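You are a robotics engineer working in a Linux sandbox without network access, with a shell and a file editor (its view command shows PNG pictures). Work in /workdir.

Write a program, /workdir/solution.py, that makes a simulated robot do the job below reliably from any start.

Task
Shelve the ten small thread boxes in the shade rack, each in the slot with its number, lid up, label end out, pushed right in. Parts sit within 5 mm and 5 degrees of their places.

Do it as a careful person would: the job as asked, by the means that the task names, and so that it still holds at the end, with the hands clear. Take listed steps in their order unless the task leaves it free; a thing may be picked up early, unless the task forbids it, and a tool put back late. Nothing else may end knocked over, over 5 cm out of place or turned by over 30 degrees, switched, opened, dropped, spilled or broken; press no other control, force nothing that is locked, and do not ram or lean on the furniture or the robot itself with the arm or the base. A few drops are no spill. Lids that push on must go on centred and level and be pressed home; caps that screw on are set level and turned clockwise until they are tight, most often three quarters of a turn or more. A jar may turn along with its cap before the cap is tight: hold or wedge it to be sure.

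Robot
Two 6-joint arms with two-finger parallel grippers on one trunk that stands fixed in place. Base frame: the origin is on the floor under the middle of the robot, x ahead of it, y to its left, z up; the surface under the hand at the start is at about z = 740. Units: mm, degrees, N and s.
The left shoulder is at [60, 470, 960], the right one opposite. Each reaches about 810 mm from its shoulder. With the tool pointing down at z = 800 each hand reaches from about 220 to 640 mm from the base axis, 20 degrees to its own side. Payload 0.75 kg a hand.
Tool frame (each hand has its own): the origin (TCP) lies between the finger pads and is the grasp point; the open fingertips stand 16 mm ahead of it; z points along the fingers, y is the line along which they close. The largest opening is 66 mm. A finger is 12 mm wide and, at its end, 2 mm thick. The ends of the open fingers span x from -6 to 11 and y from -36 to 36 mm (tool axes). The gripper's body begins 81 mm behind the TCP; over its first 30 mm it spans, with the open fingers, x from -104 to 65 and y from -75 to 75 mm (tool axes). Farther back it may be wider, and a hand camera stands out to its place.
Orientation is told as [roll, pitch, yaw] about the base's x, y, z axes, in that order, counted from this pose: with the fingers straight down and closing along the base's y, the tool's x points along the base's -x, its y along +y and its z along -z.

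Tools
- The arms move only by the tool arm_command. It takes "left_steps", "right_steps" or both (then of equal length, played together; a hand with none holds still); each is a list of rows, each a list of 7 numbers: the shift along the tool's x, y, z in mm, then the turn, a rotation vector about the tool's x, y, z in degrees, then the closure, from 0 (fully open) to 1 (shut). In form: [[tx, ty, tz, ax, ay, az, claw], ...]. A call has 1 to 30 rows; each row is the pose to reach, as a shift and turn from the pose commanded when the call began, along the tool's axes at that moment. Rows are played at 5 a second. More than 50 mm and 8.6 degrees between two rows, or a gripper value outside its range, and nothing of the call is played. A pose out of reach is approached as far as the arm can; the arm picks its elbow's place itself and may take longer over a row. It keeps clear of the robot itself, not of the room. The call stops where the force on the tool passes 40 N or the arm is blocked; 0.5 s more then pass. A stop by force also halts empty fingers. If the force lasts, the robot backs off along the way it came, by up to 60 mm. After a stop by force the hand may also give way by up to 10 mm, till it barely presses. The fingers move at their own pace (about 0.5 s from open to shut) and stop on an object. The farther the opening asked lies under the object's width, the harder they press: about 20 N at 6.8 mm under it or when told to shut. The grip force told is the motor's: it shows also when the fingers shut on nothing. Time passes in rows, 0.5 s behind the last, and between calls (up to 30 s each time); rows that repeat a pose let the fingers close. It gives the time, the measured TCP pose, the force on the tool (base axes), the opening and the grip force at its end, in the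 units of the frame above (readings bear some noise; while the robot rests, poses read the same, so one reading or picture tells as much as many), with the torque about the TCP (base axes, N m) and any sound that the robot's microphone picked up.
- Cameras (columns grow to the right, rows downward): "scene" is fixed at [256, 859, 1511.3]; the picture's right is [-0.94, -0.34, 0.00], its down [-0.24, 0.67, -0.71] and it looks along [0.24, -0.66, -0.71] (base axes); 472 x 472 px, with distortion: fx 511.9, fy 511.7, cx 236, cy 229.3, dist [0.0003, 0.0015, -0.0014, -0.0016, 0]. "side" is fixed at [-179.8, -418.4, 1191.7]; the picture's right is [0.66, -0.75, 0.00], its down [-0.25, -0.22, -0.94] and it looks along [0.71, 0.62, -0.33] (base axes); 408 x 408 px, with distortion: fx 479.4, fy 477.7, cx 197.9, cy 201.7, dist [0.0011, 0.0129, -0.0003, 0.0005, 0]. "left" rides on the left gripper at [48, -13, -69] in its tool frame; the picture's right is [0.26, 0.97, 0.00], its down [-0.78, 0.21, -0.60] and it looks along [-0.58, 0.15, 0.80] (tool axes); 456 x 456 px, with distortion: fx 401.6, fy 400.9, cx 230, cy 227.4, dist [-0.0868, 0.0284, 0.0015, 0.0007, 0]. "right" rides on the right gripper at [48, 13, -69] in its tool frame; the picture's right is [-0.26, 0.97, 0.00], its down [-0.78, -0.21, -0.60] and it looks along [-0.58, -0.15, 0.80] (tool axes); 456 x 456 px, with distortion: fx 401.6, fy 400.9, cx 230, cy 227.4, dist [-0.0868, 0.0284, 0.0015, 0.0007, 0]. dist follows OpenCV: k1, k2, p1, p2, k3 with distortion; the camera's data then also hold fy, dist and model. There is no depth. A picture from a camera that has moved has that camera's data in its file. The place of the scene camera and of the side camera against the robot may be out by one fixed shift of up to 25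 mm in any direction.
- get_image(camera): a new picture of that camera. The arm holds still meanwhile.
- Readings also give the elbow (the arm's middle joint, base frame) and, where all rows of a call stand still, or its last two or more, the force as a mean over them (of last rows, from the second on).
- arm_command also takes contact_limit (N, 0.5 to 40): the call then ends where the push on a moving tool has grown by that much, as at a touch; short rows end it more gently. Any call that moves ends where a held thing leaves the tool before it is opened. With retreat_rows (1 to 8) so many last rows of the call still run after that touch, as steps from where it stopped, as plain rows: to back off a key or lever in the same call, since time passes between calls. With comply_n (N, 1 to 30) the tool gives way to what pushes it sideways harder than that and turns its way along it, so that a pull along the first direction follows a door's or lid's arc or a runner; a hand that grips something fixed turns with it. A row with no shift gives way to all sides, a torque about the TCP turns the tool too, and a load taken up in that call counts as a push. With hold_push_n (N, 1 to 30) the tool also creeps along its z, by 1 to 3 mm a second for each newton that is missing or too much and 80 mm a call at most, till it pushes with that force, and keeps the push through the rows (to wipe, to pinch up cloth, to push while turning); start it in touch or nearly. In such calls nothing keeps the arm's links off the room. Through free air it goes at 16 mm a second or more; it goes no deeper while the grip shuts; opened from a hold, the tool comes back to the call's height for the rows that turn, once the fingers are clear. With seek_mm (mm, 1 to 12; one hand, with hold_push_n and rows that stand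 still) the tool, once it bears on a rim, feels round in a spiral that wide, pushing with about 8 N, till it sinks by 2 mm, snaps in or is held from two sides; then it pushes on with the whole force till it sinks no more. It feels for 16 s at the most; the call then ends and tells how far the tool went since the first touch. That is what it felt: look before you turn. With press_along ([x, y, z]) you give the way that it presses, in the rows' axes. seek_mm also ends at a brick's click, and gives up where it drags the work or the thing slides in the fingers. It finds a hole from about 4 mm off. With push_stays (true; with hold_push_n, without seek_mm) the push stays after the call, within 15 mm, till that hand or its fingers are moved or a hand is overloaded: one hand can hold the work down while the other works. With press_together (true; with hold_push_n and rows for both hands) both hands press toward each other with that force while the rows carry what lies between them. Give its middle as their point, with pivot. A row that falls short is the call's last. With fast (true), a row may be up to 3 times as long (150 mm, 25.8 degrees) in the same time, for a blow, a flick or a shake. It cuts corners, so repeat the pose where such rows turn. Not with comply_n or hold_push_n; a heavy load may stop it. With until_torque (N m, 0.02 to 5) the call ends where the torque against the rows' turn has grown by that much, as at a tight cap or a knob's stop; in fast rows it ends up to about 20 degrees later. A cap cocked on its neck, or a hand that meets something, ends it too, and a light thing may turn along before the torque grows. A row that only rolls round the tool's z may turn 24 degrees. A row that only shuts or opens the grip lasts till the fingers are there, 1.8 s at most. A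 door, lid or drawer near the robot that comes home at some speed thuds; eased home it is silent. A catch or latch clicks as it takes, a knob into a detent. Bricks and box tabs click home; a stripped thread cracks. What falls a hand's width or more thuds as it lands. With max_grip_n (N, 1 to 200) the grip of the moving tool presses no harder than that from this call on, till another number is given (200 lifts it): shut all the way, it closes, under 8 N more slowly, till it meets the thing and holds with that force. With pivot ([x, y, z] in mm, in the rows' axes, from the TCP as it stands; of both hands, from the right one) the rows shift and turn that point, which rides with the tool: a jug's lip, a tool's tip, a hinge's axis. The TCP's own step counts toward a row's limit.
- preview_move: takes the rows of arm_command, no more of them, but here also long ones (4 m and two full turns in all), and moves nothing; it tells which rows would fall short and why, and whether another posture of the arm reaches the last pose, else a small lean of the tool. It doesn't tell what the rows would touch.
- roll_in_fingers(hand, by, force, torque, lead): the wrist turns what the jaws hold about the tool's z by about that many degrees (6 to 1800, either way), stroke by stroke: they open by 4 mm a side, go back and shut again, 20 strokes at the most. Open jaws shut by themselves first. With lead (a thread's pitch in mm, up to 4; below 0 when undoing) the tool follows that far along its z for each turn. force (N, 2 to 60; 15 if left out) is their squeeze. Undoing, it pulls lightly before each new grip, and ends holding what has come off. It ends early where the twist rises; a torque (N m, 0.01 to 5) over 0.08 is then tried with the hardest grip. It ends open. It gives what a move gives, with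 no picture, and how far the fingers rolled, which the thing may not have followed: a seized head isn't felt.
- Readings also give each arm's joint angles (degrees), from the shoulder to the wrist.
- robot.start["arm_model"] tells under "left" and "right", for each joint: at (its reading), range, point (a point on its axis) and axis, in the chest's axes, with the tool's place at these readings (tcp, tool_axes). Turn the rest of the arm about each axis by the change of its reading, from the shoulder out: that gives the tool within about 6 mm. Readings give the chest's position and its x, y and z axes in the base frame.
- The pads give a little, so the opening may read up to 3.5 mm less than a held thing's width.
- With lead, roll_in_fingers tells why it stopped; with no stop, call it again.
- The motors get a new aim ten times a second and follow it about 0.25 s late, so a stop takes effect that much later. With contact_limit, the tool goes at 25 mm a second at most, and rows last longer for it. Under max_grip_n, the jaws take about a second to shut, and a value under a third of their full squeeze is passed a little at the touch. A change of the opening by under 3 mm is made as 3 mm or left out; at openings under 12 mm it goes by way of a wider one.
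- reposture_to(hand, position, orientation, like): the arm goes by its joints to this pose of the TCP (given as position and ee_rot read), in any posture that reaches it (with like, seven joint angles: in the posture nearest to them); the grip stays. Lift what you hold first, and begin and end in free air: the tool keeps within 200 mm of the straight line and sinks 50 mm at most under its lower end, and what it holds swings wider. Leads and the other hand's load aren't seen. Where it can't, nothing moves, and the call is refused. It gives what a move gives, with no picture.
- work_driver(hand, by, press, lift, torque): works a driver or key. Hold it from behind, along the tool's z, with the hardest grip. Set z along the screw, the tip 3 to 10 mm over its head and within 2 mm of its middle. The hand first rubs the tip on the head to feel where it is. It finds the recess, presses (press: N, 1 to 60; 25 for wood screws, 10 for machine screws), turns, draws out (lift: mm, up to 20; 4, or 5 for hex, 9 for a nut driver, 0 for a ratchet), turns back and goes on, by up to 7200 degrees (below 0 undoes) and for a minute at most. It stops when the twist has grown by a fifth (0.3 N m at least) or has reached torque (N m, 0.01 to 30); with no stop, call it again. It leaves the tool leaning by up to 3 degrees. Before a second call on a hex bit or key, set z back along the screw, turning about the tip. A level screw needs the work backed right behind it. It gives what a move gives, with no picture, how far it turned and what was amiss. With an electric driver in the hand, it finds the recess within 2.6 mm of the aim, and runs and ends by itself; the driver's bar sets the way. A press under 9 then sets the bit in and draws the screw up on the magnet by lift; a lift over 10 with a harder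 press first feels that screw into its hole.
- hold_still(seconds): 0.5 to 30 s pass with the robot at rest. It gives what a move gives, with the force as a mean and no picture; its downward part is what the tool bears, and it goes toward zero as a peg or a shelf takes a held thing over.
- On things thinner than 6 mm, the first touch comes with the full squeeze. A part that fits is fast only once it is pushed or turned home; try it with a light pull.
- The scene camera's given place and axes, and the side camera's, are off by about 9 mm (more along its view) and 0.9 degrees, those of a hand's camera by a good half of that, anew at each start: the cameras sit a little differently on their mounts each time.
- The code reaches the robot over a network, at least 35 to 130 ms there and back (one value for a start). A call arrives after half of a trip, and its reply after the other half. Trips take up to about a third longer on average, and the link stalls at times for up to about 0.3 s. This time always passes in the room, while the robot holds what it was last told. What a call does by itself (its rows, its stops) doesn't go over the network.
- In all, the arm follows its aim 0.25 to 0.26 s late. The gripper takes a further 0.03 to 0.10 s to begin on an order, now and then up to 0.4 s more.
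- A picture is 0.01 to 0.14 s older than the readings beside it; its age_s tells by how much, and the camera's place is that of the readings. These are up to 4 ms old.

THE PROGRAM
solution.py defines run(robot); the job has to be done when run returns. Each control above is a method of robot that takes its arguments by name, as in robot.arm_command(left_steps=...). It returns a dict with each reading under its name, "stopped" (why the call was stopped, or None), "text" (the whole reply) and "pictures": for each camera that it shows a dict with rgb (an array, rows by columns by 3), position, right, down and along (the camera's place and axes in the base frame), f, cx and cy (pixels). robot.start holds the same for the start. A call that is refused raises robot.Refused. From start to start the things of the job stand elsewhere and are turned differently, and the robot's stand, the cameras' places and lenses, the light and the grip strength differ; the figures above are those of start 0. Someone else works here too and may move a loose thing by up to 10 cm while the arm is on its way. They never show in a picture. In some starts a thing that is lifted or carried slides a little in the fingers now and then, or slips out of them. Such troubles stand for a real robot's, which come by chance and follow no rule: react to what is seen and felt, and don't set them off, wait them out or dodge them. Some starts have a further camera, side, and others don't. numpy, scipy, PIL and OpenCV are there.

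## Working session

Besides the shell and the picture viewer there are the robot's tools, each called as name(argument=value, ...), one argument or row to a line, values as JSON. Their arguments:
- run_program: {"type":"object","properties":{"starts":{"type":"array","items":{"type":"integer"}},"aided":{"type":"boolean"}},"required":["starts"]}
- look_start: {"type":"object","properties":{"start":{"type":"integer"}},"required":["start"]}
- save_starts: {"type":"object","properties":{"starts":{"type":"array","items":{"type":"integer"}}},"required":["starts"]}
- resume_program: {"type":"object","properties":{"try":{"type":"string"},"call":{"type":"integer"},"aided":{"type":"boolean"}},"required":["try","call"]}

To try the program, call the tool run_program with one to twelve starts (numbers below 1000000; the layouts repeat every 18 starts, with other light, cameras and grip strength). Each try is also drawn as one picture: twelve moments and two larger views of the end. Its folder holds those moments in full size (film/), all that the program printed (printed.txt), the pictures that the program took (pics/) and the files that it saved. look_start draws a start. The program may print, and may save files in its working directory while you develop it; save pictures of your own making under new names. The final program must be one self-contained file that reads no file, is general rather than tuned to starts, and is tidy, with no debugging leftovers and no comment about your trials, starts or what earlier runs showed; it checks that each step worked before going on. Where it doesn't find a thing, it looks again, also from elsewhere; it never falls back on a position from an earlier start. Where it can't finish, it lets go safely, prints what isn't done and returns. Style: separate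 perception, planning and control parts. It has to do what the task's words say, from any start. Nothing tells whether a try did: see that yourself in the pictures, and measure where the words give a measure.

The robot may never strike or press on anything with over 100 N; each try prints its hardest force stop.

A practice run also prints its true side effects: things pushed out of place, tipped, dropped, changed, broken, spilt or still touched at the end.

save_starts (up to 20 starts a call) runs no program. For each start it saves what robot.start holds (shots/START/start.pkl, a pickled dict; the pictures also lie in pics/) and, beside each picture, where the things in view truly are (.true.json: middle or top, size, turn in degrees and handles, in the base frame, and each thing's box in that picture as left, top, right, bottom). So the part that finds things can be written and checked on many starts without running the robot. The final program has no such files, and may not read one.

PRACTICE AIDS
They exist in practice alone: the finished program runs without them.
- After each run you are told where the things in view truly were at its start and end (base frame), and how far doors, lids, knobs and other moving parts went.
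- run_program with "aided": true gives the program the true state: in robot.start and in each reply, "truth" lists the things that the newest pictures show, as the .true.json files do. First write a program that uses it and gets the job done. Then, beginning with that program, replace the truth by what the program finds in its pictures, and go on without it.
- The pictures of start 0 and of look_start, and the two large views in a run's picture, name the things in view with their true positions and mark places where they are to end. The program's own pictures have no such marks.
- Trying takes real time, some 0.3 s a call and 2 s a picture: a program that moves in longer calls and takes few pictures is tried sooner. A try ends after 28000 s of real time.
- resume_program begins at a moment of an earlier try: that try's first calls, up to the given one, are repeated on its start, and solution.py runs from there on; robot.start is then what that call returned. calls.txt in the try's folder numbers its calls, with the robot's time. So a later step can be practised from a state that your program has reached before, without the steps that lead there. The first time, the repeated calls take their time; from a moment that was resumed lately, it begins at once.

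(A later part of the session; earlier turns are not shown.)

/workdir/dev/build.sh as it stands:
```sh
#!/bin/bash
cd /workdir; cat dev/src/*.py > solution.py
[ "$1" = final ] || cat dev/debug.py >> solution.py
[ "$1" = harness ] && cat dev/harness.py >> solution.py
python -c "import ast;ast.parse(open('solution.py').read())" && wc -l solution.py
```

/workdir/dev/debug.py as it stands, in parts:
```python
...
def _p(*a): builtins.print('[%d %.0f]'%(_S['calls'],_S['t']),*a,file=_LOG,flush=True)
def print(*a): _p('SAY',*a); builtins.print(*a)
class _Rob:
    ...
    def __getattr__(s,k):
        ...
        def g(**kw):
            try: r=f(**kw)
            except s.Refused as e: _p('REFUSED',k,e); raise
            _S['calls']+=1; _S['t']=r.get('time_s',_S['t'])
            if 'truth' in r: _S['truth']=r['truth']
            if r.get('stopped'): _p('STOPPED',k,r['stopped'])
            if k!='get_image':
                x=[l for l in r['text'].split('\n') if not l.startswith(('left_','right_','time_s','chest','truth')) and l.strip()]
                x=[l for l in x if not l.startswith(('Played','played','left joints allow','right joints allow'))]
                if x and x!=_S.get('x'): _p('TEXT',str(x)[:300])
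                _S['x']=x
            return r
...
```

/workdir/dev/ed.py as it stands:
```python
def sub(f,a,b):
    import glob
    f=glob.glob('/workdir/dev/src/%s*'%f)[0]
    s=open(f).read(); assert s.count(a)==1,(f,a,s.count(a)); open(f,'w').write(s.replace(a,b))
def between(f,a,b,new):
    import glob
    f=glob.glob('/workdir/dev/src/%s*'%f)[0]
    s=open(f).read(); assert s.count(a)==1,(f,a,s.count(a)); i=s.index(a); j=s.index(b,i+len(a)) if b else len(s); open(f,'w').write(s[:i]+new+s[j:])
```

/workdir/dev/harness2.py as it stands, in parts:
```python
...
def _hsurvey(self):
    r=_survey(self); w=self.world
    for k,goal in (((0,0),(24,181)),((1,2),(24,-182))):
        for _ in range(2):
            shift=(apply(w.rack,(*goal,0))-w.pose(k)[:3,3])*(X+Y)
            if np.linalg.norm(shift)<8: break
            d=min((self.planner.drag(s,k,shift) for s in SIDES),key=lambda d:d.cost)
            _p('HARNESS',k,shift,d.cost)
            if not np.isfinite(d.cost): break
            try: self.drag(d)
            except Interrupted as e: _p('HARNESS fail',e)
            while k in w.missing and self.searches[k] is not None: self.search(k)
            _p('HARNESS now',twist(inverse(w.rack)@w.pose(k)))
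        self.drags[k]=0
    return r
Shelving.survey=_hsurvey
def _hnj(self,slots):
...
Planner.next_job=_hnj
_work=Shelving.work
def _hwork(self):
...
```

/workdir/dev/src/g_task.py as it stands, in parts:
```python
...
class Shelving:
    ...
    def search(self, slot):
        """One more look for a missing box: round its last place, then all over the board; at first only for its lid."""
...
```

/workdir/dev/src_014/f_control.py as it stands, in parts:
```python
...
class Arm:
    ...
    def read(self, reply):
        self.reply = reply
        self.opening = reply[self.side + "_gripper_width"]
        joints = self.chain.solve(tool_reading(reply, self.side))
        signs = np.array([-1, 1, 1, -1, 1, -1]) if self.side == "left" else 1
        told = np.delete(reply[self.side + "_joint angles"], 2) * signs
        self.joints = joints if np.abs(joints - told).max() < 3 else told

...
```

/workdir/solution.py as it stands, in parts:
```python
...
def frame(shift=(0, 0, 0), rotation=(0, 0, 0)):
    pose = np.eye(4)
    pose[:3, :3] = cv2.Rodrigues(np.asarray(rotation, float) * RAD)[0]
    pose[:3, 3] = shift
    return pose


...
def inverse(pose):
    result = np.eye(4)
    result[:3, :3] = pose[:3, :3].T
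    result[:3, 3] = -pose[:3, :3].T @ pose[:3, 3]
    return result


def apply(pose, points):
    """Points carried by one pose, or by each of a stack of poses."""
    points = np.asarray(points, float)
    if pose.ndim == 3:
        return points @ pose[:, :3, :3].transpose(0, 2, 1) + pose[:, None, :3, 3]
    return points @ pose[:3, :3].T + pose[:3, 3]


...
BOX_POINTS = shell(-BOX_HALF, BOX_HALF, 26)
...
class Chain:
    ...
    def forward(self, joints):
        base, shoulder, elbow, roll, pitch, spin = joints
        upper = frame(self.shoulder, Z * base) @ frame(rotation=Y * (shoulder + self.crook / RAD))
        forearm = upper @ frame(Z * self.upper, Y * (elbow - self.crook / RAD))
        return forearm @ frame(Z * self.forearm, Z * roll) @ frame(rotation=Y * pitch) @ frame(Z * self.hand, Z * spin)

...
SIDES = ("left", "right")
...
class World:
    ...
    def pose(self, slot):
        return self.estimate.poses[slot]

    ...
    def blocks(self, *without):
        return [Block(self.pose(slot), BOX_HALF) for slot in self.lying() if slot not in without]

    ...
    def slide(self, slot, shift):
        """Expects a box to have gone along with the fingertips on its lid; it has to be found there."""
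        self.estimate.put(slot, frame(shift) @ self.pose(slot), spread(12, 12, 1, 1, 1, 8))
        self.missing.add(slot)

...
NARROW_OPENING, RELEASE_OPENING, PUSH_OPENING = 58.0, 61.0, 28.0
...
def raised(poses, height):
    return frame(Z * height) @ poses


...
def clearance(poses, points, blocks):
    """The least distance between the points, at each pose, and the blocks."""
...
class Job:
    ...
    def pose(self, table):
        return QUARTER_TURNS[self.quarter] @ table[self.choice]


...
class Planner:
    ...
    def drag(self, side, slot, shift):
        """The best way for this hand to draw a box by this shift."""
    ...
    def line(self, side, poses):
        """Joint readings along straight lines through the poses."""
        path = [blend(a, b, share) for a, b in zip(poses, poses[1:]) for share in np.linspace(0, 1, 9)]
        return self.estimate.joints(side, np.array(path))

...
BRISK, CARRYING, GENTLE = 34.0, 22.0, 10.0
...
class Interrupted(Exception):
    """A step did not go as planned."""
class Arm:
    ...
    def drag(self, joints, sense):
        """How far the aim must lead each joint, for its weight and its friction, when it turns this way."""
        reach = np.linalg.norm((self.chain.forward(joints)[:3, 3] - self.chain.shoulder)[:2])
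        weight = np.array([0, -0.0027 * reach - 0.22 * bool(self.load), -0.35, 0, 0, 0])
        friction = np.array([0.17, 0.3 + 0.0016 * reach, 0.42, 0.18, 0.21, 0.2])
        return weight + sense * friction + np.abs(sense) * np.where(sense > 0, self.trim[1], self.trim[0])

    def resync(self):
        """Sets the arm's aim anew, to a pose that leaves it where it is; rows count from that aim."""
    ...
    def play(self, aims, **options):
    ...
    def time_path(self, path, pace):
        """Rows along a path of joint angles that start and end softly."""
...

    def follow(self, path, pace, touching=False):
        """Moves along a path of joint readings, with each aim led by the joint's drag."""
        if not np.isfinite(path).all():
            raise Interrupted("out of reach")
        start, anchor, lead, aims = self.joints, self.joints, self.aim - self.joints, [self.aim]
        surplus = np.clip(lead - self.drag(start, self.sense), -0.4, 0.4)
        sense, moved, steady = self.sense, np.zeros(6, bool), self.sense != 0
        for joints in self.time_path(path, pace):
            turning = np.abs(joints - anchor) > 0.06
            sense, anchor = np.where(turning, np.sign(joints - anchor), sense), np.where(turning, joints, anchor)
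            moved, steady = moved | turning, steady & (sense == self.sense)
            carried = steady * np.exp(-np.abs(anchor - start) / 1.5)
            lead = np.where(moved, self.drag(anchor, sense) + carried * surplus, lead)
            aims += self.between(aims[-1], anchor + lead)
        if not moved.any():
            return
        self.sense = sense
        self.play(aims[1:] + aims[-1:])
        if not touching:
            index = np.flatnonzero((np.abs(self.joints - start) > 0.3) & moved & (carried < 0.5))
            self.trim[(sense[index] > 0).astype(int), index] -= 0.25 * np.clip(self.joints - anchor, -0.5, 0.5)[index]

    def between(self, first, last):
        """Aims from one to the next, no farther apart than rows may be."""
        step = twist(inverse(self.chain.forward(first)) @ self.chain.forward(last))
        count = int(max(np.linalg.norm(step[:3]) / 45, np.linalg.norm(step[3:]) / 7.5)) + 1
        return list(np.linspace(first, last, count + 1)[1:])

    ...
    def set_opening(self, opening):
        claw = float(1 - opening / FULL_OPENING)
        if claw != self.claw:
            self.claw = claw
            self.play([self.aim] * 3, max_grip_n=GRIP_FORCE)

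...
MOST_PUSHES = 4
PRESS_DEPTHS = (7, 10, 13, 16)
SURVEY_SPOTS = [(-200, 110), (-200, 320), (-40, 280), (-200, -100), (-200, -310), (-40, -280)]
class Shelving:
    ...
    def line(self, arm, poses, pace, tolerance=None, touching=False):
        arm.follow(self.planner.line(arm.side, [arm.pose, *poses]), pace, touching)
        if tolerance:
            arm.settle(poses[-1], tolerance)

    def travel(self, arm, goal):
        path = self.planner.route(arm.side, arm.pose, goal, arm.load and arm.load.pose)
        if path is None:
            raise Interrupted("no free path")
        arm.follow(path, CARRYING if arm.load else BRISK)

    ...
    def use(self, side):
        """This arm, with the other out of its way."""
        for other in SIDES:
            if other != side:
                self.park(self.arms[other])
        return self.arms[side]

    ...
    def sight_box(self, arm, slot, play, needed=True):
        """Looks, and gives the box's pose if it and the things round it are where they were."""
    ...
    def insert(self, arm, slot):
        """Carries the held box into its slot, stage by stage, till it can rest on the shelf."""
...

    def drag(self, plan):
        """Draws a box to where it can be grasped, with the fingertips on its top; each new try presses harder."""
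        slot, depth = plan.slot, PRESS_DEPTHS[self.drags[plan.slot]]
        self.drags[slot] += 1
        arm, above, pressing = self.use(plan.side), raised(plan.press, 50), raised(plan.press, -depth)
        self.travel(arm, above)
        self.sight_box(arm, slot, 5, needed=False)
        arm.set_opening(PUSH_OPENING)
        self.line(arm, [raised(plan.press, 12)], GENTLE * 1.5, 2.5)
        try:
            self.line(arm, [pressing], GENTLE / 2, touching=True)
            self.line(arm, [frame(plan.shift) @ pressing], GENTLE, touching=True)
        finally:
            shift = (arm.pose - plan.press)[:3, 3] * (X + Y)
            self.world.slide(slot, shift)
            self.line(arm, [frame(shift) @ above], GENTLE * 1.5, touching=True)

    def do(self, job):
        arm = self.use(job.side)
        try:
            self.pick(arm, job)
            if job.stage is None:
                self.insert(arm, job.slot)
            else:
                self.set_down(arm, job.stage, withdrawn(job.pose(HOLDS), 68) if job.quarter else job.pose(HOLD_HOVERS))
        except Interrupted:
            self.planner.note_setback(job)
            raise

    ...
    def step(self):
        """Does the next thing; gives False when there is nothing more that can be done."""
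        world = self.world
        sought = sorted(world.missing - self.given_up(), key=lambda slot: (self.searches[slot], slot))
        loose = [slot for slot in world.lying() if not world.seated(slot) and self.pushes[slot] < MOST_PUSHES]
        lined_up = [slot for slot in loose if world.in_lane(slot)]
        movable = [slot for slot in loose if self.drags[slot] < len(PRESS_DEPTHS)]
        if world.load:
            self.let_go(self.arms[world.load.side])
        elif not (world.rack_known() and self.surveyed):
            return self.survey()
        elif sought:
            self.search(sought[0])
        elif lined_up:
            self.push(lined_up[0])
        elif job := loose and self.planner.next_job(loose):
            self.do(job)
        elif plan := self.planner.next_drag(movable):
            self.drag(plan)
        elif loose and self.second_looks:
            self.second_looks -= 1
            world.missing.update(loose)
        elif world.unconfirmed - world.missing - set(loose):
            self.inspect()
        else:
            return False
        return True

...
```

```bash
cd /workdir/dev; cat > dragstat.py <<'EOF'
import re,sys,glob,numpy as np
for d in sorted(glob.glob('/workdir/runs/%s*'%sys.argv[1])):
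    L=open(d+'/log.txt').read().replace('\n ',' ').split('\n'); print(d); cnt={}
    for i,l in enumerate(L):
        if '] DRAG' in l:
            A=[np.array(x.replace(',',' ').split(),float) for x in re.findall(r'array\(\[([^\]]*)\]',l)]; k=''.join(re.search(r'\((\d), (\d)\)',l).groups()); cnt[k]=cnt.get(k,0)+1
            o=[]
            for m in L[i+1:i+16]:
                if '] DRAG' in m or '] DO' in m: break
                if 'STOPPED' in m: o.append('STOP')
                if ' mv ' in m and 'w 2' in m: o.append(re.search(r'err (\[[^\]]*\])',m).group(1))
                x=re.search(k+r'(\[[^\]]*\])',m) if 'MOVED' in m else None
                if x: o.append('off'+x.group(1))
            print(l.split(']')[0][1:].split()[0],l.split("'")[1][0],k,cnt[k],A[0][[0,3,4,5]].round(),A[1][:2].round(),A[2][[0,1,5]].round(),*o[-4:])
EOF
python dragstat.py 016 | tr -s ' ' | cut -c1-200 | awk 'NR<=60'
```

```text
/workdir/runs/016_start16
28 l 00 1 [ 20. 18. -14. 99.] [ 58. -24.] [-34. 205. 179.] [1.5 1.1 6.4] [1.4 1.6 6.8] [-0.7 -2.2 -2.8] [ 0.5 -0.1 -0.1]
39 r 12 1 [-22. 21. -36. 58.] [58. 23.] [ -34. -205. -1.] [-1. 1.6 6.6] [0.3 0.5 0.5] [0.6 0.3 0.1] off[-16.2 -2.8 -0.1 0. 0.4 -2.2]
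50 r 12 2 [-41. 27. -34. 77.] [18. 1.] [ 6. -183. -3.] [-2.3 4.7 9.1] [-0.3 0.3 -1.3] [0. 0.9 0.3] off[-4.6 -1.6 0.1 -0.2 0.3 -1.6]
60 l 14 1 [ 6. 0. -10. -0.] [ 6. 50.] [-170. -125. -97.] [ 0. -5.4 7.1] [-0.6 0.1 -1.4] [-0.4 -0.2 -0. ] off[ 4. 0.1 -0.1 0.3 -0.5 -1.3]
70 l 14 2 [ 7. -0. -10. 0.] [ -8. -49.] [-164. -85. -99.] [0.9 0. 8.1] [5.6 1.5 8.2] [ 0.6 -0.5 1.2] [ 0. -0. -1.7]
80 l 14 3 [ 7. -1. -10. 0.] [ 7. 50.] [-167. -133. -98.] [ 1.1 -0.8 10.9] [ 1.4 -9. 11.9] [-1.3 0.3 -1.2] [ 0.9 0.4 -1.9]
90 l 14 4 [ 7. -1. -10. 0.] [ -8. -49.] [-158. -92. -99.] [10.5 2.2 14. ] [-0.5 -0.2 -2. ] [ 0.8 -0.3 -1.8] off[ 2.1 -4.6 -0.1 0.2 -0.5 0.1]
100 l 10 1 [ -1. -9. -7. -100.] [50. -0.] [-194. -267. -0.] [ 0.7 -0.5 1.4] [-0.5 -0.7 -0.1] [-0.4 -1. -0.9] off[-3.8 1. -0.3 0.1 -0. -0.1]
111 l 10 2 [ -1. -9. -7. -100.] [-50. 0.] [-152. -270. -0.] [ 8.2 -1. 10. ] [-1. 0.4 -2.2] [ 0.5 0.1 -0.9] off[ 3.1 0. -0.1 0.4 -0.2 0.4]
121 l 10 3 [ 1. -7. -8. -80.] [50. 0.] [-191. -271. 0.] [ 1.5 -1.2 11.8] [-5.8 -7.4 12.4] [ 0.1 1.4 -1.2] [-0.8 -0.2 -0.7]
131 l 10 4 [ 3. -5. -9. -60.] [-47. 17.] [-149. -279. 0.] [ 7.1 -4.2 15.5] [-0.9 0.6 -2.1] [-0.2 -0.7 0.9] off[10.5 -2.5 -0.3 0.3 -0.2 -0.1]
141 r 01 1 [ -2. 24. -9. 138.] [35. 36.] [ -42. -330. -134.] [ 1.8 -0.3 6.4] [-0.5 0.7 -0.9] [-0.4 0.2 -2.5] off[10.5 2. 0. -0.1 0. 0.7]
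151 l 04 1 [ 6. -0. -10. 0.] [-84. -32.] [-34. 290. 1.] [6.5 1.7 5.9] [-1.5 0. -1.5] [ 0.2 0.7 -0.3] off[ 6.3 2.3 0.2 0.2 0.3 -1.5]
161 l 04 2 [ 6. -0. -10. 0.] [-50. 1.] [-105. 262. -1.] [ 1.7 -0.4 7.6] [8.9 0.7 8.7] [-1.6 1.1 -1.4] [-0.2 0.9 -0.2]
171 l 04 3 [ 6. -0. -11. 0.] [50. -0.] [-145. 264. -1.] [2.6 1.1 9.1] [2.3 1.6 9.7] [-0.2 -0.1 -2.2] [-0.2 0.8 -1.7]
181 l 04 4 [ 6. -0. -11. 0.] [-50. 0.] [-93. 264. -0.] [ 4.7 0.5 11.6] [12.8 0.9 12.5] [ 0.5 0.7 -0.1] [-0.1 0.8 -1.2]
191 l 13 1 [ 6. 2. -10. 20.] [-48. -13.] [-166. 123. -5.] [1.4 0.3 5.6] [ 6.4 -1.5 6.5] [-1.6 -2.5 -0.7] [ 1.4 0.5 -1.1]
201 l 13 2 [ 6. -0. -10. 0.] [50. -4.] [-205. 110. -5.] [ 1.7 -1.3 7.7] [ 1.4 -3.6 8.2] [ 0.1 0.3 -0.1] [ 0.5 -0.3 -1.7]
211 l 13 3 [ 6. -0. -11. 0.] [-50. 4.] [-155. 104. -5.] [ 3.5 -0.5 10.1] [10.2 -5.3 11.2] [-1.8 -0.8 -1.1] [ 1. 0.9 -0.1]
221 r 01 2 [ -2. 24. -9. 138.] [-34. -36.] [ -11. -304. -133.] [3.6 3. 9.5] [-0.4 1. -1.6] [ 0. 0.5 -0.6] off[-16.7 0.5 0.4 -0.2 -0.4 -1.4]
232 r 01 3 [ -3. 29. -5. 158.] [35. 36.] [ -30. -325. -135.] [ 2.8 1.9 11.1] [ 0.2 -1.2 -0.1] [-0.7 -0.7 -2.7] off[ 4.6 1.3 -0.2 0. 0.5 1.2]
242 r 01 4 [ -3. 28. -5. 158.] [-34. -36.] [ 6. -292. -134.] [ 4.9 5.3 15.2] [ 0.4 -2.4 -0.4] [ 0.4 -0.4 -1.1] off[-13.8 2.1 -0. -0.1 0.2 -0.8]
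252 l 13 4 [ 6. -0. -11. 0.] [-28. -41.] [-195. 102. -4.] [-0.2 -0.7 0.4] STOP [-1. 0.3 0. ] [-0.4 0. -0.3]
263 r 03 1 [ 6. -0. -10. 0.] [47. 18.] [-189. -349. -179.] [1.9 2.8 5. ] [-1.4 3.7 5.4] [ 0.9 -0.8 -7.1] [ 3.1 1.3 -5.8]
276 l 00 2 [ 19. 17. -15. 99.] [-130. 1.] [ 24. 181. 180.] [ 6.6 -0.6 6. ] [-0.7 1. -0.6] [-0.5 -0.6 -0.3] off[-12.2 -0.7 0.2 -0.2 -0.5 0.3]
302 l 00 3 [ 7. 0. -10. -0.] [-38. -32.] [-185. 0. 180.] [ 1.2 -0.1 6.9] [8.9 0.2 7.5] [-0.6 -0.6 -1.6] [ 0.1 -0.7 -0.5]
314 l 00 4 [ 7. 0. -9. -0.] [47. 17.] [-217. -34. 179.] [-4.1 -9.2 9.9] [ 0.4 0.7 -2.3] [ 0.6 -0.4 -0.5] off[-2.8 -3.4 0.2 -0.2 -0.3 0.2]
326 l 00 5 [ 7. 0. -10. -0.] [-50. 0.] [-171. -23. 179.] [-0. -0.9 12.8] [12.8 -4.1 13.1] [-0.2 -0.7 -1.6] [-0.6 0.2 -0.8]
338 l 11 1 [ 6. -0. -10. 0.] [ 47. -16.] [-189. 349. 2.] [0.6 1.1 5. ] [1.1 3.6 5.4] [ 0.3 -0.7 0. ] [-0.9 0.7 -1.2]
348 l 11 2 [ 6. -0. -10. 0.] [50. 1.] [-141. 335. 2.] [1.9 0.5 7.3] [1. 1.9 7.8] [ 0.6 -0.9 0.6] [ 0.7 0.4 -0.6]
358 l 11 3 [ 6. -1. -11. 0.] [50. 2.] [-91. 338. 2.] [1.5 1.5 9.7] [ 2.4 2.8 10.1] [-0.5 -2.8 1.3] [-0.7 0.3 -0.6]
368 l 11 4 [ 6. -1. -11. 0.] [-50. -1.] [-38. 341. 2.] [ 2.9 1.7 12.2] [ 9.7 1.5 13.6] [0.7 0.1 0.5] [-0.1 -0.5 0.1]
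378 l 02 1 [ 5. 4. -10. 40.] [44. 24.] [-273. 230. 89.] [0.8 1. 4. ] [ 2.1 -1.7 4.7] [1. 0.2 0.1] [0.8 0.4 0.2]
389 l 02 2 [ 6. 1. -10. -0.] [ -1. -50.] [-228. 251. 89.] [ 0.7 -1. -0.5] STOP [1.5 0.5 0.3] [ 0.4 -0.4 0.5]
399 l 02 3 [ 6. 1. -10. -0.] [ -1. -50.] [-228. 251. 89.] [ 0.5 -0.6 0.8] STOP [1.5 0.1 0.8] [ 0.5 -0.1 0.1]
409 l 02 4 [ 6. 1. -10. -0.] [ -1. -50.] [-227. 251. 89.] [1.3 0. 0.3] STOP [-0.1 -0.8 0.7] [ 0.8 -0.2 0.4]
419 r 03 2 [ 1. 7. -8. 80.] [-50. -1.] [-146. -330. -178.] [7.1 1.9 8.3] [-2.9 3. -1.8] [ 3.6 -0.5 2.5] off[-3.5 0.4 0. -0.1 -0.3 -0.2]
433 r 03 3 [ 1. 6. -7. 80.] [50. 1.] [-185. -330. -179.] [ 1.3 2.6 10.6] [-1.9 6. 10.9] [ 0.1 -0.5 -4.7] [ 3.1 -0.4 1.4]
443 r 03 4 [ 1. 6. -7. 80.] [-46. -18.] [-136. -324. -178.] [ 1.5 2.5 13.4] [ 7.9 6.4 14.2] [-3.2 1.3 -5.3] [ 2.3 -0.6 1.2]
454 r 12 3 [-41. 28. -34. 77.] [-41. -29.] [ 17. -179. -4.] [2.6 2.5 6.2] [-2.4 -0.6 -5.7] [ 1.4 0.5 -3.1] off[22.9 20.8 0.5 0. 0.3 2.8]
465 r 12 4 [ -2. 20. -37. 58.] [-47. -16.] [ 4. -186. -2.] [2.8 2.8 8.5] [-3.3 1.4 -2.9] [ 3.2 -0.9 -2.9] off[29.4 9.9 0.6 -0.1 0.2 1. ]
475 r 12 5 [ -2. 21. -37. 58.] [-50. 0.] [ -11. -190. -0.] [ 4.3 3.4 11.5] [-4.3 0.7 -3.9] [ 2.4 -1. -3.1] off[30.7 -2. 0.3 0. 0.2 -0.4]
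/workdir/runs/016_start2
30 l 00 1 [ 20. 18. -14. 99.] [ 58. -24.] [-34. 205. 179.] [0.7 1.7 5.9] [-1.5 -2.8 -2.2] [ 0.9 -0.1 -0.1] off[ 4.9 -0.3 0.3 0.1 -0.2 0.6]
41 r 12 1 [-42. 21. -36. 58.] [58. 23.] [ -34. -205. -1.] [0.5 2.5 8.1] [-0.1 -1.3 -2. ] [-1.5 0.5 0.3] off[-6. -0.6 -0.1 -0.1 0.2 -2.8]
52 l 13 1 [ 6. -0. -10. 0.] [50. 6.] [-244. 132. 7.] [ 1.1 -0.7 5.3] [-0.2 -3.2 5.1] [-0.2 -0.1 -0.9] [ 0.1 0.8 -0.9]
62 l 14 1 [ 6. 0. -10. -0.] [50. 6.] [-243. -136. 7.] [ 0.1 -1.4 5.6] [-1.9 -4.2 5.7] [-1. 1.4 -3.4] [1.2 1.3 0.4]
72 l 04 1 [ 6. 0. -10. -0.] [-50. -0.] [-34. 290. 1.] [5.2 1. 5.4] [-0.6 -2.1 -2.2] [-0.3 0.4 0.2] off[11.6 -1.1 -0. 0. 0.5 -0.9]
82 l 04 2 [ 6. -0. -11. 0.] [50. -0.] [-66. 289. -0.] [ 2.1 -0.2 7.3] [ 1. -0. 7.6] [-0.7 -0.2 -2.6] [ 0.6 -1.3 -0.5]
92 l 04 3 [ 6. -0. -11. 0.] [-50. 0.] [-17. 289. -0.] [ 6.4 -0.9 10.3] [-1.2 0.7 -1.8] [-0.5 -1.5 -1.3] off[ 4.6 -0.4 0.1 0. 0.1 -0.5]
102 l 04 4 [ 6. -0. -11. 0.] [50. -1.] [-56. 288. -1.] [ 2.6 0.1 11.9] [ 3.5 0.9 12. ] [ 0.1 -1.1 -2.4] [-0.3 2. -0.1]
112 l 02 1 [ 6. 2. -10. 20.] [49. -8.] [-225. 260. -169.] [ 1.1 -0.5 4.1] [-0.3 0.4 4.1] [ 1.3 0.1 -1.9] [ 1. 0.4 -1.1]
124 l 02 2 [ 6. 2. -10. 20.] [-49. -10.] [-176. 253. -169.] [ 1.4 -0.9 6.6] [8.4 1.1 7. ] [-0.5 0.7 -2. ] [ 0.3 -0.4 -0.5]
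136 l 02 3 [ 6. 1. -9. 20.] [49. 10.] [-218. 245. -168.] [ 1.4 -1.3 9.2] [ 2. -3. 9.2] [ 0. 0.6 -1.8] [ 0.4 -0.6 -0.8]
148 l 02 4 [ 6. 1. -9. 20.] [-49. -10.] [-168. 254. -168.] [ 1.3 -0.5 11.6] [13.4 1.5 12.2] [-0.4 -0.4 -1.8] [ 0.5 -1.2 -0.1]
160 l 11 1 [ 6. 0. -10. -0.] [50. -7.] [-241. 349. -8.] [0.6 0.3 4.7] [0.3 1.8 4.5] [ 1.5 -3.2 0.4] [ 0. 1. -0.2]
170 l 11 2 [ 6. -0. -10. 0.] [50. -7.] [-191. 343. -8.] [ 0.6 -0.4 7.3] [0.5 1.3 7.3] [-0.4 -0.1 -1.5] [ 0.2 -0.4 -0.1]
180 l 11 3 [ 6. -0. -11. 0.] [-50. 7.] [-141. 338. -7.] [1.9 1.5 9.4] [10. 0.1 10.3] [-0.6 2.8 -1.2] [0.1 0.1 0.5]
190 r 10 1 [ 6. -0. -10. 0.] [38. 32.] [-194. -267. -0.] [0.1 1.6 6.5] [ 0.6 -2.3 -4.3] [-0.1 0.8 -2.7] off[-1.4 -5. -0.2 0. 0. 0.4]
```

```bash
cd /workdir/dev; cat > /tmp/e.py <<'EOF'
import sys; sys.path.insert(0,'/workdir/dev')
from ed import *
between('f','    def follow(self','    def between(self','''    def lead(self, path, pace):
        """Aims along a path of joint readings, each led by the joint's drag, and the joints that show their drag."""
        if not np.isfinite(path).all():
            raise Interrupted("out of reach")
        start, anchor, lead, aims = self.joints, self.joints, self.aim - self.joints, [self.aim]
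        surplus = np.clip(lead - self.drag(start, self.sense), -0.4, 0.4)
        sense, moved, steady = self.sense, np.zeros(6, bool), self.sense != 0
        for joints in self.time_path(path, pace):
            turning = np.abs(joints - anchor) > 0.06
            sense, anchor = np.where(turning, np.sign(joints - anchor), sense), np.where(turning, joints, anchor)
            moved, steady = moved | turning, steady & (sense == self.sense)
            carried = steady * np.exp(-np.abs(anchor - start) / 1.5)
            lead = np.where(moved, self.drag(anchor, sense) + carried * surplus, lead)
            aims += self.between(aims[-1], anchor + lead)
        self.sense = sense
        return aims[1:] + aims[-1:] if moved.any() else [], moved & (carried < 0.5)

    def follow(self, path, pace, touching=False):
        """Moves along a path; in free air, how far the joints fall short tunes their drag."""
        start = self.joints
        aims, telling = self.lead(path, pace)
        self.play(aims)
        if not touching:
            index = np.flatnonzero((np.abs(self.joints - start) > 0.3) & telling)
            misses = np.clip(self.joints - path[-1], -0.5, 0.5)
            self.trim[(self.sense[index] > 0).astype(int), index] -= 0.25 * misses[index]

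    def rub(self, path, force):
        """Presses down on what the fingertips touch and keeps that up along a path."""
        down = -self.chain.forward(self.aim)[2, :3]
        self.play([self.aim] * 7 + self.lead(path, GENTLE)[0], hold_push_n=force, press_along=down.tolist())
        self.resync()

''')
sub('g','PRESS_DEPTHS = (7, 10, 13, 16)','PRESS_FORCES = (4.0, 6.0, 8.0, 10.0)')
sub('g','len(PRESS_DEPTHS)','len(PRESS_FORCES)')
between('g','    def drag(self, plan):','    def do(self, job):','''    def drag(self, plan):
        """Draws a box to where it can be grasped, with the fingertips on its top; each new try presses harder."""
        arm, slot, above = self.use(plan.side), plan.slot, raised(plan.press, 50)
        self.drags[slot] += 1
        self.travel(arm, above)
        self.sight_box(arm, slot, 5, needed=False)
        arm.set_opening(PUSH_OPENING)
        self.line(arm, [raised(plan.press, 12)], GENTLE * 1.5, 2.5)
        try:
            self.line(arm, [raised(plan.press, -1)], GENTLE / 2, touching=True)
            path = self.planner.line(arm.side, [arm.pose, frame(plan.shift) @ arm.pose])
            arm.rub(path, PRESS_FORCES[self.drags[slot] - 1])
        finally:
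            shift = (arm.pose - plan.press)[:3, 3] * (X + Y)
            self.world.slide(slot, shift)
            self.line(arm, [frame(shift) @ above], GENTLE * 1.5, touching=True)

''')
s=open('/workdir/dev/debug.py').read()
s=s.replace("            if r.get('stopped'):","            if 'hold_push_n' in kw: _p('RUB',kw['hold_push_n'],[r.get(a+'_ft_force') for a in SIDES if a+'_steps' in kw],r['text'].split('\\n')[0][:150])\n            if r.get('stopped'):")
open('/workdir/dev/debug.py','w').write(s)
s=open('/workdir/dev/harness2.py').read()
s=s.replace("_work=Shelving.work","_nd=Planner.next_drag\nPlanner.next_drag=lambda self,slots:_nd(self,[k for k in slots if k in _T and apply(inverse(self.world.rack),self.world.pose(k)[:3,3])[0]>-150])\n_work=Shelving.work")
s=s.replace("    return r\n","""    for k,shift in (((1,3),(-30,-30,0)),((0,2),(-40,0,0))):
        d=min((self.planner.drag(s,k,np.array(shift,float)) for s in SIDES),key=lambda d:d.cost)
        if np.isfinite(d.cost) and clearance((frame(shift)@w.pose(k))[None],BOX_POINTS,w.blocks(k))[0]>5:
            try: self.drag(d)
            except Interrupted as e: _p('HARNESS fail',e)
            while k in w.missing and self.searches[k] is not None: self.search(k)
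    return r
""",1)
open('/workdir/dev/harness2.py','w').write(s)
s=open('/workdir/dev/dragstat.py').read()
s=s.replace("                if 'STOPPED'","                if 'RUB' in m: o.append(m.split('RUB')[1][:34])\n                if 'STOPPED'").replace('o[-4:]','o[1:]')
open('/workdir/dev/dragstat.py','w').write(s)
EOF
python /tmp/e.py; ./build.sh; cat harness2.py >> ../solution.py; python -c "import ast;ast.parse(open('/workdir/solution.py').read())"
```

```text
2212 solution.py
```

run_program(
  starts=[8,2,16],
  aided=true,
)

```text
start 8: the program ran to its end; ended at 353 s after 149 calls; force stops 0; side effects: none; picture: runs/017_start8/film.png
truly, at the start (base frame, mm): small thread box middle [340.0, -127.0, 767.0], turned -90.0 degrees; small thread box middle [345.0, 489.0, 767.0], turned -89.0 degrees; small thread box middle [500.0, -65.0, 767.0], turned -91.0 degrees; small thread box middle [328.0, 254.0, 767.0], turned 155.0 degrees; small thread box middle [294.0, 23.0, 767.0], turned 13.0 degrees; small thread box middle [500.0, 345.0, 767.0], turned 89.0 degrees; small thread box middle [493.0, -185.0, 767.0], turned 31.0 degrees; small thread box middle [340.0, 407.0, 767.0], turned -90.0 degrees; small thread box middle [345.0, -209.0, 767.0], turned 91.0 degrees; small thread box middle [535.0, 436.0, 767.0], turned -59.0 degrees; shade rack middle [534.0, 140.0, 821.0], turned -90.0 degrees; shade rack board middle [535.0, 140.0, 743.0], turned -90.0 degrees; leaflet middle [734.0, 140.0, 879.0], turned -90.0 degrees
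truly, at the end (base frame, mm): small thread box middle [340.0, -127.0, 767.0], turned -90.0 degrees; small thread box middle [345.0, 489.0, 767.0], turned -89.0 degrees; small thread box middle [490.0, -43.0, 767.0], turned -91.0 degrees; small thread box middle [308.0, 222.0, 767.0], turned 155.0 degrees; small thread box middle [294.0, 23.0, 767.0], turned 13.0 degrees; small thread box middle [380.0, 50.0, 767.0], turned 10.0 degrees; small thread box middle [493.0, -185.0, 767.0], turned 31.0 degrees; small thread box middle [315.0, 404.0, 767.0], turned -90.0 degrees; small thread box middle [345.0, -209.0, 767.0], turned 91.0 degrees; small thread box middle [535.0, 436.0, 767.0], turned -59.0 degrees; orange banded cone middle [315.0, 577.0, 787.0], turned 70.0 degrees; purple banded cone middle [393.0, 577.0, 787.0], turned -150.0 degrees; pink banded cone middle [315.0, 655.0, 787.0], turned 0.0 degrees; knurled nut middle [505.0, -600.0, 825.0], turned -90.0 degrees; teal banded cone middle [393.0, 655.0, 787.0], turned 140.0 degrees; new drive wheel middle [485.0, -480.0, 768.0], turned 0.0 degrees
Trying again: no free path.
The box was not set down as planned: no place to put the box.
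The box was not set down as planned: no place to put the box.

start 2: the program ran to its end; ended at 349 s after 148 calls; force stops 0; side effects: none; picture: runs/017_start2/film.png
truly, at the start (base frame, mm): small thread box middle [390.0, -77.0, 767.0], turned -90.0 degrees; small thread box middle [343.0, 539.0, 767.0], turned -98.0 degrees; small thread box middle [550.0, -15.0, 767.0], turned -91.0 degrees; small thread box middle [340.0, 322.0, 767.0], turned -83.0 degrees; small thread box middle [341.0, 54.0, 767.0], turned -83.0 degrees; small thread box middle [550.0, 395.0, 767.0], turned 89.0 degrees; small thread box middle [529.0, -121.0, 767.0], turned -43.0 degrees; small thread box middle [359.0, 450.0, 767.0], turned 101.0 degrees; small thread box middle [413.0, -180.0, 767.0], turned -16.0 degrees; small thread box middle [550.0, 480.0, 767.0], turned -89.0 degrees; shade rack middle [584.0, 190.0, 821.0], turned -90.0 degrees; shade rack board middle [585.0, 190.0, 743.0], turned -90.0 degrees
truly, at the end (base frame, mm): small thread box middle [390.0, -77.0, 767.0], turned -90.0 degrees; small thread box middle [343.0, 539.0, 767.0], turned -98.0 degrees; small thread box middle [595.0, 190.0, 867.0], turned -90.0 degrees; small thread box middle [319.0, 292.0, 767.0], turned -84.0 degrees; small thread box middle [341.0, 54.0, 767.0], turned -83.0 degrees; small thread box middle [398.0, 189.0, 767.0], turned 90.0 degrees; small thread box middle [534.0, -125.0, 767.0], turned -49.0 degrees; small thread box middle [332.0, 449.0, 767.0], turned 101.0 degrees; small thread box middle [413.0, -180.0, 767.0], turned -16.0 degrees; small thread box middle [550.0, 480.0, 767.0], turned -89.0 degrees; orange banded cone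 middle [365.0, 627.0, 787.0], turned 70.0 degrees; purple banded cone middle [443.0, 627.0, 787.0], turned -150.0 degrees; knurled nut middle [555.0, -550.0, 825.0], turned -90.0 degrees; pink banded cone middle [365.0, 705.0, 787.0], turned 0.0 degrees; cracked drive wheel middle [555.0, -550.0, 809.0], turned 0.0 degrees; new drive wheel middle [535.0, -430.0, 768.0], turned 0.0 degrees

start 16: the program ran to its end; ended at 348 s after 151 calls; force stops 0; side effects: none; picture: runs/017_start16/film.png
truly, at the start (base frame, mm): small thread box middle [340.0, -27.0, 767.0], turned -90.0 degrees; small thread box middle [345.0, 589.0, 767.0], turned -89.0 degrees; small thread box middle [500.0, 35.0, 767.0], turned -91.0 degrees; small thread box middle [368.0, 363.0, 767.0], turned -95.0 degrees; small thread box middle [364.0, 115.0, 767.0], turned 173.0 degrees; small thread box middle [500.0, 445.0, 767.0], turned 89.0 degrees; small thread box middle [492.0, -90.0, 767.0], turned 136.0 degrees; small thread box middle [261.0, 470.0, 767.0], turned -1.0 degrees; small thread box middle [345.0, -109.0, 767.0], turned 91.0 degrees; small thread box middle [500.0, 530.0, 767.0], turned -89.0 degrees; shade rack middle [534.0, 240.0, 821.0], turned -90.0 degrees; shade rack board middle [535.0, 240.0, 743.0], turned -90.0 degrees
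truly, at the end (base frame, mm): small thread box middle [340.0, -27.0, 767.0], turned -90.0 degrees; small thread box middle [345.0, 589.0, 767.0], turned -89.0 degrees; small thread box middle [545.0, 240.0, 867.0], turned -90.0 degrees; small thread box middle [350.0, 333.0, 767.0], turned -95.0 degrees; small thread box middle [364.0, 115.0, 767.0], turned 173.0 degrees; small thread box middle [380.0, 480.0, 767.0], turned 50.0 degrees; small thread box middle [492.0, -90.0, 767.0], turned 136.0 degrees; small thread box middle [243.0, 470.0, 767.0], turned -3.0 degrees; small thread box middle [345.0, -109.0, 767.0], turned 91.0 degrees; small thread box middle [500.0, 530.0, 767.0], turned -89.0 degrees; knurled nut middle [505.0, -500.0, 825.0], turned -90.0 degrees; cracked drive wheel middle [505.0, -500.0, 809.0], turned 0.0 degrees; orange banded cone middle [315.0, 677.0, 787.0], turned 70.0 degrees; purple banded cone middle [393.0, 677.0, 787.0], turned -150.0 degrees; new drive wheel middle [485.0, -380.0, 768.0], turned 0.0 degrees; bobbin winder middle [505.0, -550.0, 790.0], turned -90.0 degrees
```

```bash
cd /workdir/dev; python dragstat.py 017 | tr -s ' ' | cut -c1-230; grep -h "RUB" ../runs/017_start8/log.txt | head -2; grep -E "HARNESS|DO |SAY|PUT_" ../runs/017_start8/log.txt | cut -c1-220; tail -22 ../runs/017_start8/log.txt | cut -c1-200
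```

```text
/workdir/runs/017_start16
28 l 00 1 [ 20. 18. -14. 99.] [ 58. -24.] [-34. 205. 179.] [-1.1 -0.3 0.9] 4.0 [[-14.4, 1.5, 9.2]] time_s: 7 [ 0.1 0.4 -1.5] [ 0.6 0.8 -1. ]
40 r 12 1 [-22. 21. -36. 58.] [58. 23.] [ -34. -205. -1.] [-1.2 0.3 1.1] 4.0 [[-13.9, -13.4, 10.1]] time_s [ 0.5 -0.2 0.2] [0.6 1.2 0.1]
52 l 13 1 [ 6. -0. -10. 0.] [-30. -30.] [-166. 123. -5.] [ 0.7 -0.7 0.9] 4.0 [[10.0, -0.5, 9.4]] time_s: 1 [-0.6 -0.4 -0.5] [ 0.3 0.4 -0.4]
63 l 02 1 [ 40. 21. -25. 78.] [-40. 0.] [-273. 230. 89.] [0.2 0.3 0.9] 4.0 [[4.5, -0.8, 7.6]] time_s: 16 [ 0.3 -0.4 -1. ] [ 0. 0.8 -0.8] off[ -0.5 -19.4 -0.1 -0.1 0.2 -2. ]
76 l 00 2 [ 20. 17. -14. 99.] [-84. 32.] [ 22. 183. 180.] [-0.1 0.4 0.8] 4.0 [[14.3, -1.1, 8.5]] time_s: 1 [-1.1 -0.8 -2.1] [-0.4 -0.7 0.2]
102 r 12 2 [-41. 27. -34. 77.] [-40. -31.] [ 20. -178. -2.] [ 0.8 -0.4 -1.2] [1.4 0.9 2.8] 4.0 [[13.9, 12.4, 7.8]] time_s: 2 [ 0. -1.9 -1.1] [-0.2 1.1 1.2] off[-0.5 9.3 0.1 -0.3 0.3 7.4]
113 r 12 3 [-40. 10. -29. 39.] [-45. -21.] [ -3. -187. 5.] [ 1. -1.5 -0.6] [0.4 0.5 1.3] 6.0 [[13.0, 14.8, 9.6]] time_s: 2 [-0.1 -0.5 -0.7] [ 0.5 1.2 -0.6]
/workdir/runs/017_start2
30 l 00 1 [ 20. 18. -14. 99.] [ 58. -24.] [-34. 205. 179.] [ 0.8 -0.4 0.5] 4.0 [[-19.0, 2.3, 7.7]] time_s: 8 [ 0.4 1.8 -1.5] [ 0.3 -0.1 0.2] off[ 3.4 -0.3 0.2 0.1 -0.3 0.6]
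42 r 12 1 [-42. 21. -36. 58.] [58. 23.] [ -34. -205. -1.] [ 0.4 -0.1 0.5] 4.0 [[-20.1, -14.0, 8.8]] time_s: [-0.1 -0.1 -0.1] [-0.1 -0.1 -0.5] off[ 42.2 -12.1 -0.1 -0. 0.3 3.2]
54 l 13 1 [ 6. -0. -10. 0.] [-30. -30.] [-244. 132. 7.] [ 0.8 -0.5 0.9] 4.0 [[12.0, 2.4, 9.9]] time_s: 14 [-0. 0.1 0.2] [1.3 0.6 1.1]
65 l 02 1 [ 6. 2. -10. 20.] [-40. 0.] [-225. 260. -169.] [-0.1 -0.8 0.5] 4.0 [[15.3, 0.1, 10.2]] time_s: 1 [ 0.3 -0.1 -1.1] [ 0.7 -0.5 0.1]
78 l 00 2 [ 20. 17. -14. 99.] [-47. 17.] [ 23. 183. 180.] [0.1 0.4 0.8] 4.0 [[17.6, -3.5, 9.3]] time_s: 2 [-0.5 -0.4 -2.1] [-0. 0.5 -0.5]
106 r 12 2 [-43. 14. -39. 38.] [-130. -6.] [ 68. -194. 3.] [-0.5 1.1 1.2] [-0.8 0.2 1.5] 4.0 [[14.9, 12.3, 9.8]] time_s: 2 4.0 [[12.6, 10.6, 8.4]] time_s: 2 [-0.1 -0.8 -0.1] [-0.9 -0.1 -0.9]
/workdir/runs/017_start8
32 l 00 1 [ 20. 18. -14. 99.] [ 58. -24.] [-34. 205. 179.] [-0.5 1. 0.9] 4.0 [[-14.4, 3.5, 9.6]] time_s: 8 [-0.8 1.2 -1.7] [-1.2 0.5 -1.3]
44 r 12 1 [-20. 21. -25. 78.] [58. 23.] [ -34. -205. -1.] [-0.8 -0.7 1. ] 4.0 [[-20.7, -13.3, 7.8]] time_s: [-0.1 -0.2 0.2] [-0.2 -0.4 -0. ] off[-3.5 -0.1 0.3 -0.1 0.3 -1. ]
56 l 13 1 [ 6. -0. -10. 0.] [-30. -30.] [-206. 114. -115.] [-0.3 0.2 0.5] 4.0 [[9.5, 1.7, 11.7]] time_s: 14 [-0. 0.7 -0.7] [ 0.1 -0.2 -0.5]
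68 l 02 1 [ 6. 2. -10. 20.] [-40. 0.] [-194. 267. -0.] [ 0.2 -1. 0.1] 4.0 [[14.7, -1.0, 11.6]] time_s: [-0.3 -0. -0.1] [-0.2 -0.2 0.2]
79 l 00 2 [ 20. 18. -14. 99.] [-47. 17.] [ 23. 182. 180.] [ 0.1 0.8 -0.3] 4.0 [[15.7, -4.2, 9.0]] time_s: 1 [-1.3 0.5 -0.5] [-0.8 -0.5 -0.9]
107 r 12 2 [-20. 21. -26. 78.] [-47. -16.] [ 18. -178. -2.] [-0.2 0.1 0.2] 4.0 [[18.0, 10.6, 8.1]] time_s: 2 [ 0.4 -0.3 -0.1] [-0.6 0.5 -0.5]
119 r 12 3 [ 0. 14. -17. 79.] [-50. 1.] [ -15. -188. -1.] [ 1.1 0.4 -0.3] [0.3 0.1 1.1] 6.0 [[19.0, 10.4, 10.3]] time_s: [-0.2 -0.8 -1.5] [ 0.1 0.7 -1.5]
[39 82] RUB 4.0 [[-14.4, 3.5, 9.6]] time_s: 81.8
[51 112] RUB 4.0 [[-20.7, -13.3, 7.8]] time_s: 112.2
[32 61] HARNESS (0, 0) [ 57.8 -23.7  -0. ] 3.5
[44 91] HARNESS now [ 23.3 181.9  21.2   1.    0.1 179.8]
[44 91] HARNESS (1, 2) [57.7 23.4 -0. ] 5.306897411779595
[56 120] HARNESS now [  18.2 -178.5   21.5   -0.1    0.6   -1.7]
[90 204] DO ('left', (0, 0), '140', array([-42.,  16.,  36.,   0., 180.]), 0, array([ 521.3,  337.8,  767.2,   -1.2,   -0.6, -179.9]), array([376.6,  52.7, 100.3]))
[131 310] DO ('left', (1, 2), '22', array([-42.,   9.,  24.,   0.,   0.]), 0, array([487. , -40.4, 767.5,   0.1,   0.6,  -1.7]), None)
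[143 333] SAY Trying again: no free path.
[143 333] PUT_LOAD_ASIDE 
[143 333] SAY The box was not set down as planned: no place to put the box.
[143 333] PUT_LOAD_ASIDE 
[143 333] SAY The box was not set down as planned: no place to put the box.
[132 316]   mv r 34.0 [ 300. -469. 1072.] err [-0.4  0.8  2.3] w 66.0
[133 322]   mv l 34.0 [433. -38. 843.] err [ 0.4  0.3 -1.2] w 65.8
[134 322] look 33 l rack:1.00/77 12:0.99/136 dtool [0.4 0.2 0.2]   
[135 323]   mv l 22.0 [444. -39. 813.] err [-1.6 -0.1 -2.3] w 65.8
[136 325]   mv l 10.0 [447. -40. 816.] err [ 1.2 -0.5  1. ] w 65.8
[137 325] look 34 l rack:1.00/28 12:0.96/141 dtool [-0.2 -0.2 -0.1]   
[138 327]   mv l 10.0 [445. -36. 773.] err [-0.3  3.  -4.3] w 65.8
[139 328]   mv l 10.0 [447. -43. 783.] err [ 1.9 -3.9  5.7] w 65.8
[140 329]   mv l 10.0 [445. -40. 776.] err [-0.4 -0.5 -1. ] w 65.8
[142 333]   mv l 15.0 [445. -39. 837.] err [-0.   0.6 -3.2] w 48.6
[143 333] look 35 l 12:0.99/152 rack:1.00/45 dtool [-0.1 -0.1 -0. ] held [-42.6   0.1   8.9  -0.3 -23.6  -0.5] True  
[143 333] SAY Trying again: no free path.
[143 333] PUT_LOAD_ASIDE 
[143 333] SAY The box was not set down as planned: no place to put the box.
[143 333] PUT_LOAD_ASIDE 
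[143 333] SAY The box was not set down as planned: no place to put the box.
[144 341]   mv l 15.0 [446. -39. 787.] err [ 1.  -0.2  0.6] w 48.6
[145 343]   mv l 5.0 [445. -40. 776.] err [ 0.2 -0.8  1.2] w 48.6
[147 346]   mv l 22.0 [443. -40. 844.] err [-2.4 -1.1  0.4] w 65.6
[148 346] look 36 l rack:1.00/64 12:0.99/118 dtool [ 0.1 -0.  -0.2]   
[148 346] FINISH (array([531.1, 142.9, 746. ,  -0. ,  -0. ,   0.2]), [-165.1, -51.7, -230.3, -199.9, -9.9, -205.1, -199.7, -55.3, -237.1, -250.7], {'left': array([-0.6, -0. ,  0.5,  2.6,  0. , -0.7,  
[149 353]   mv l 34.0 [ 300.  469. 1071.] err [-0.3 -1.1  0.6] w 65.6
```

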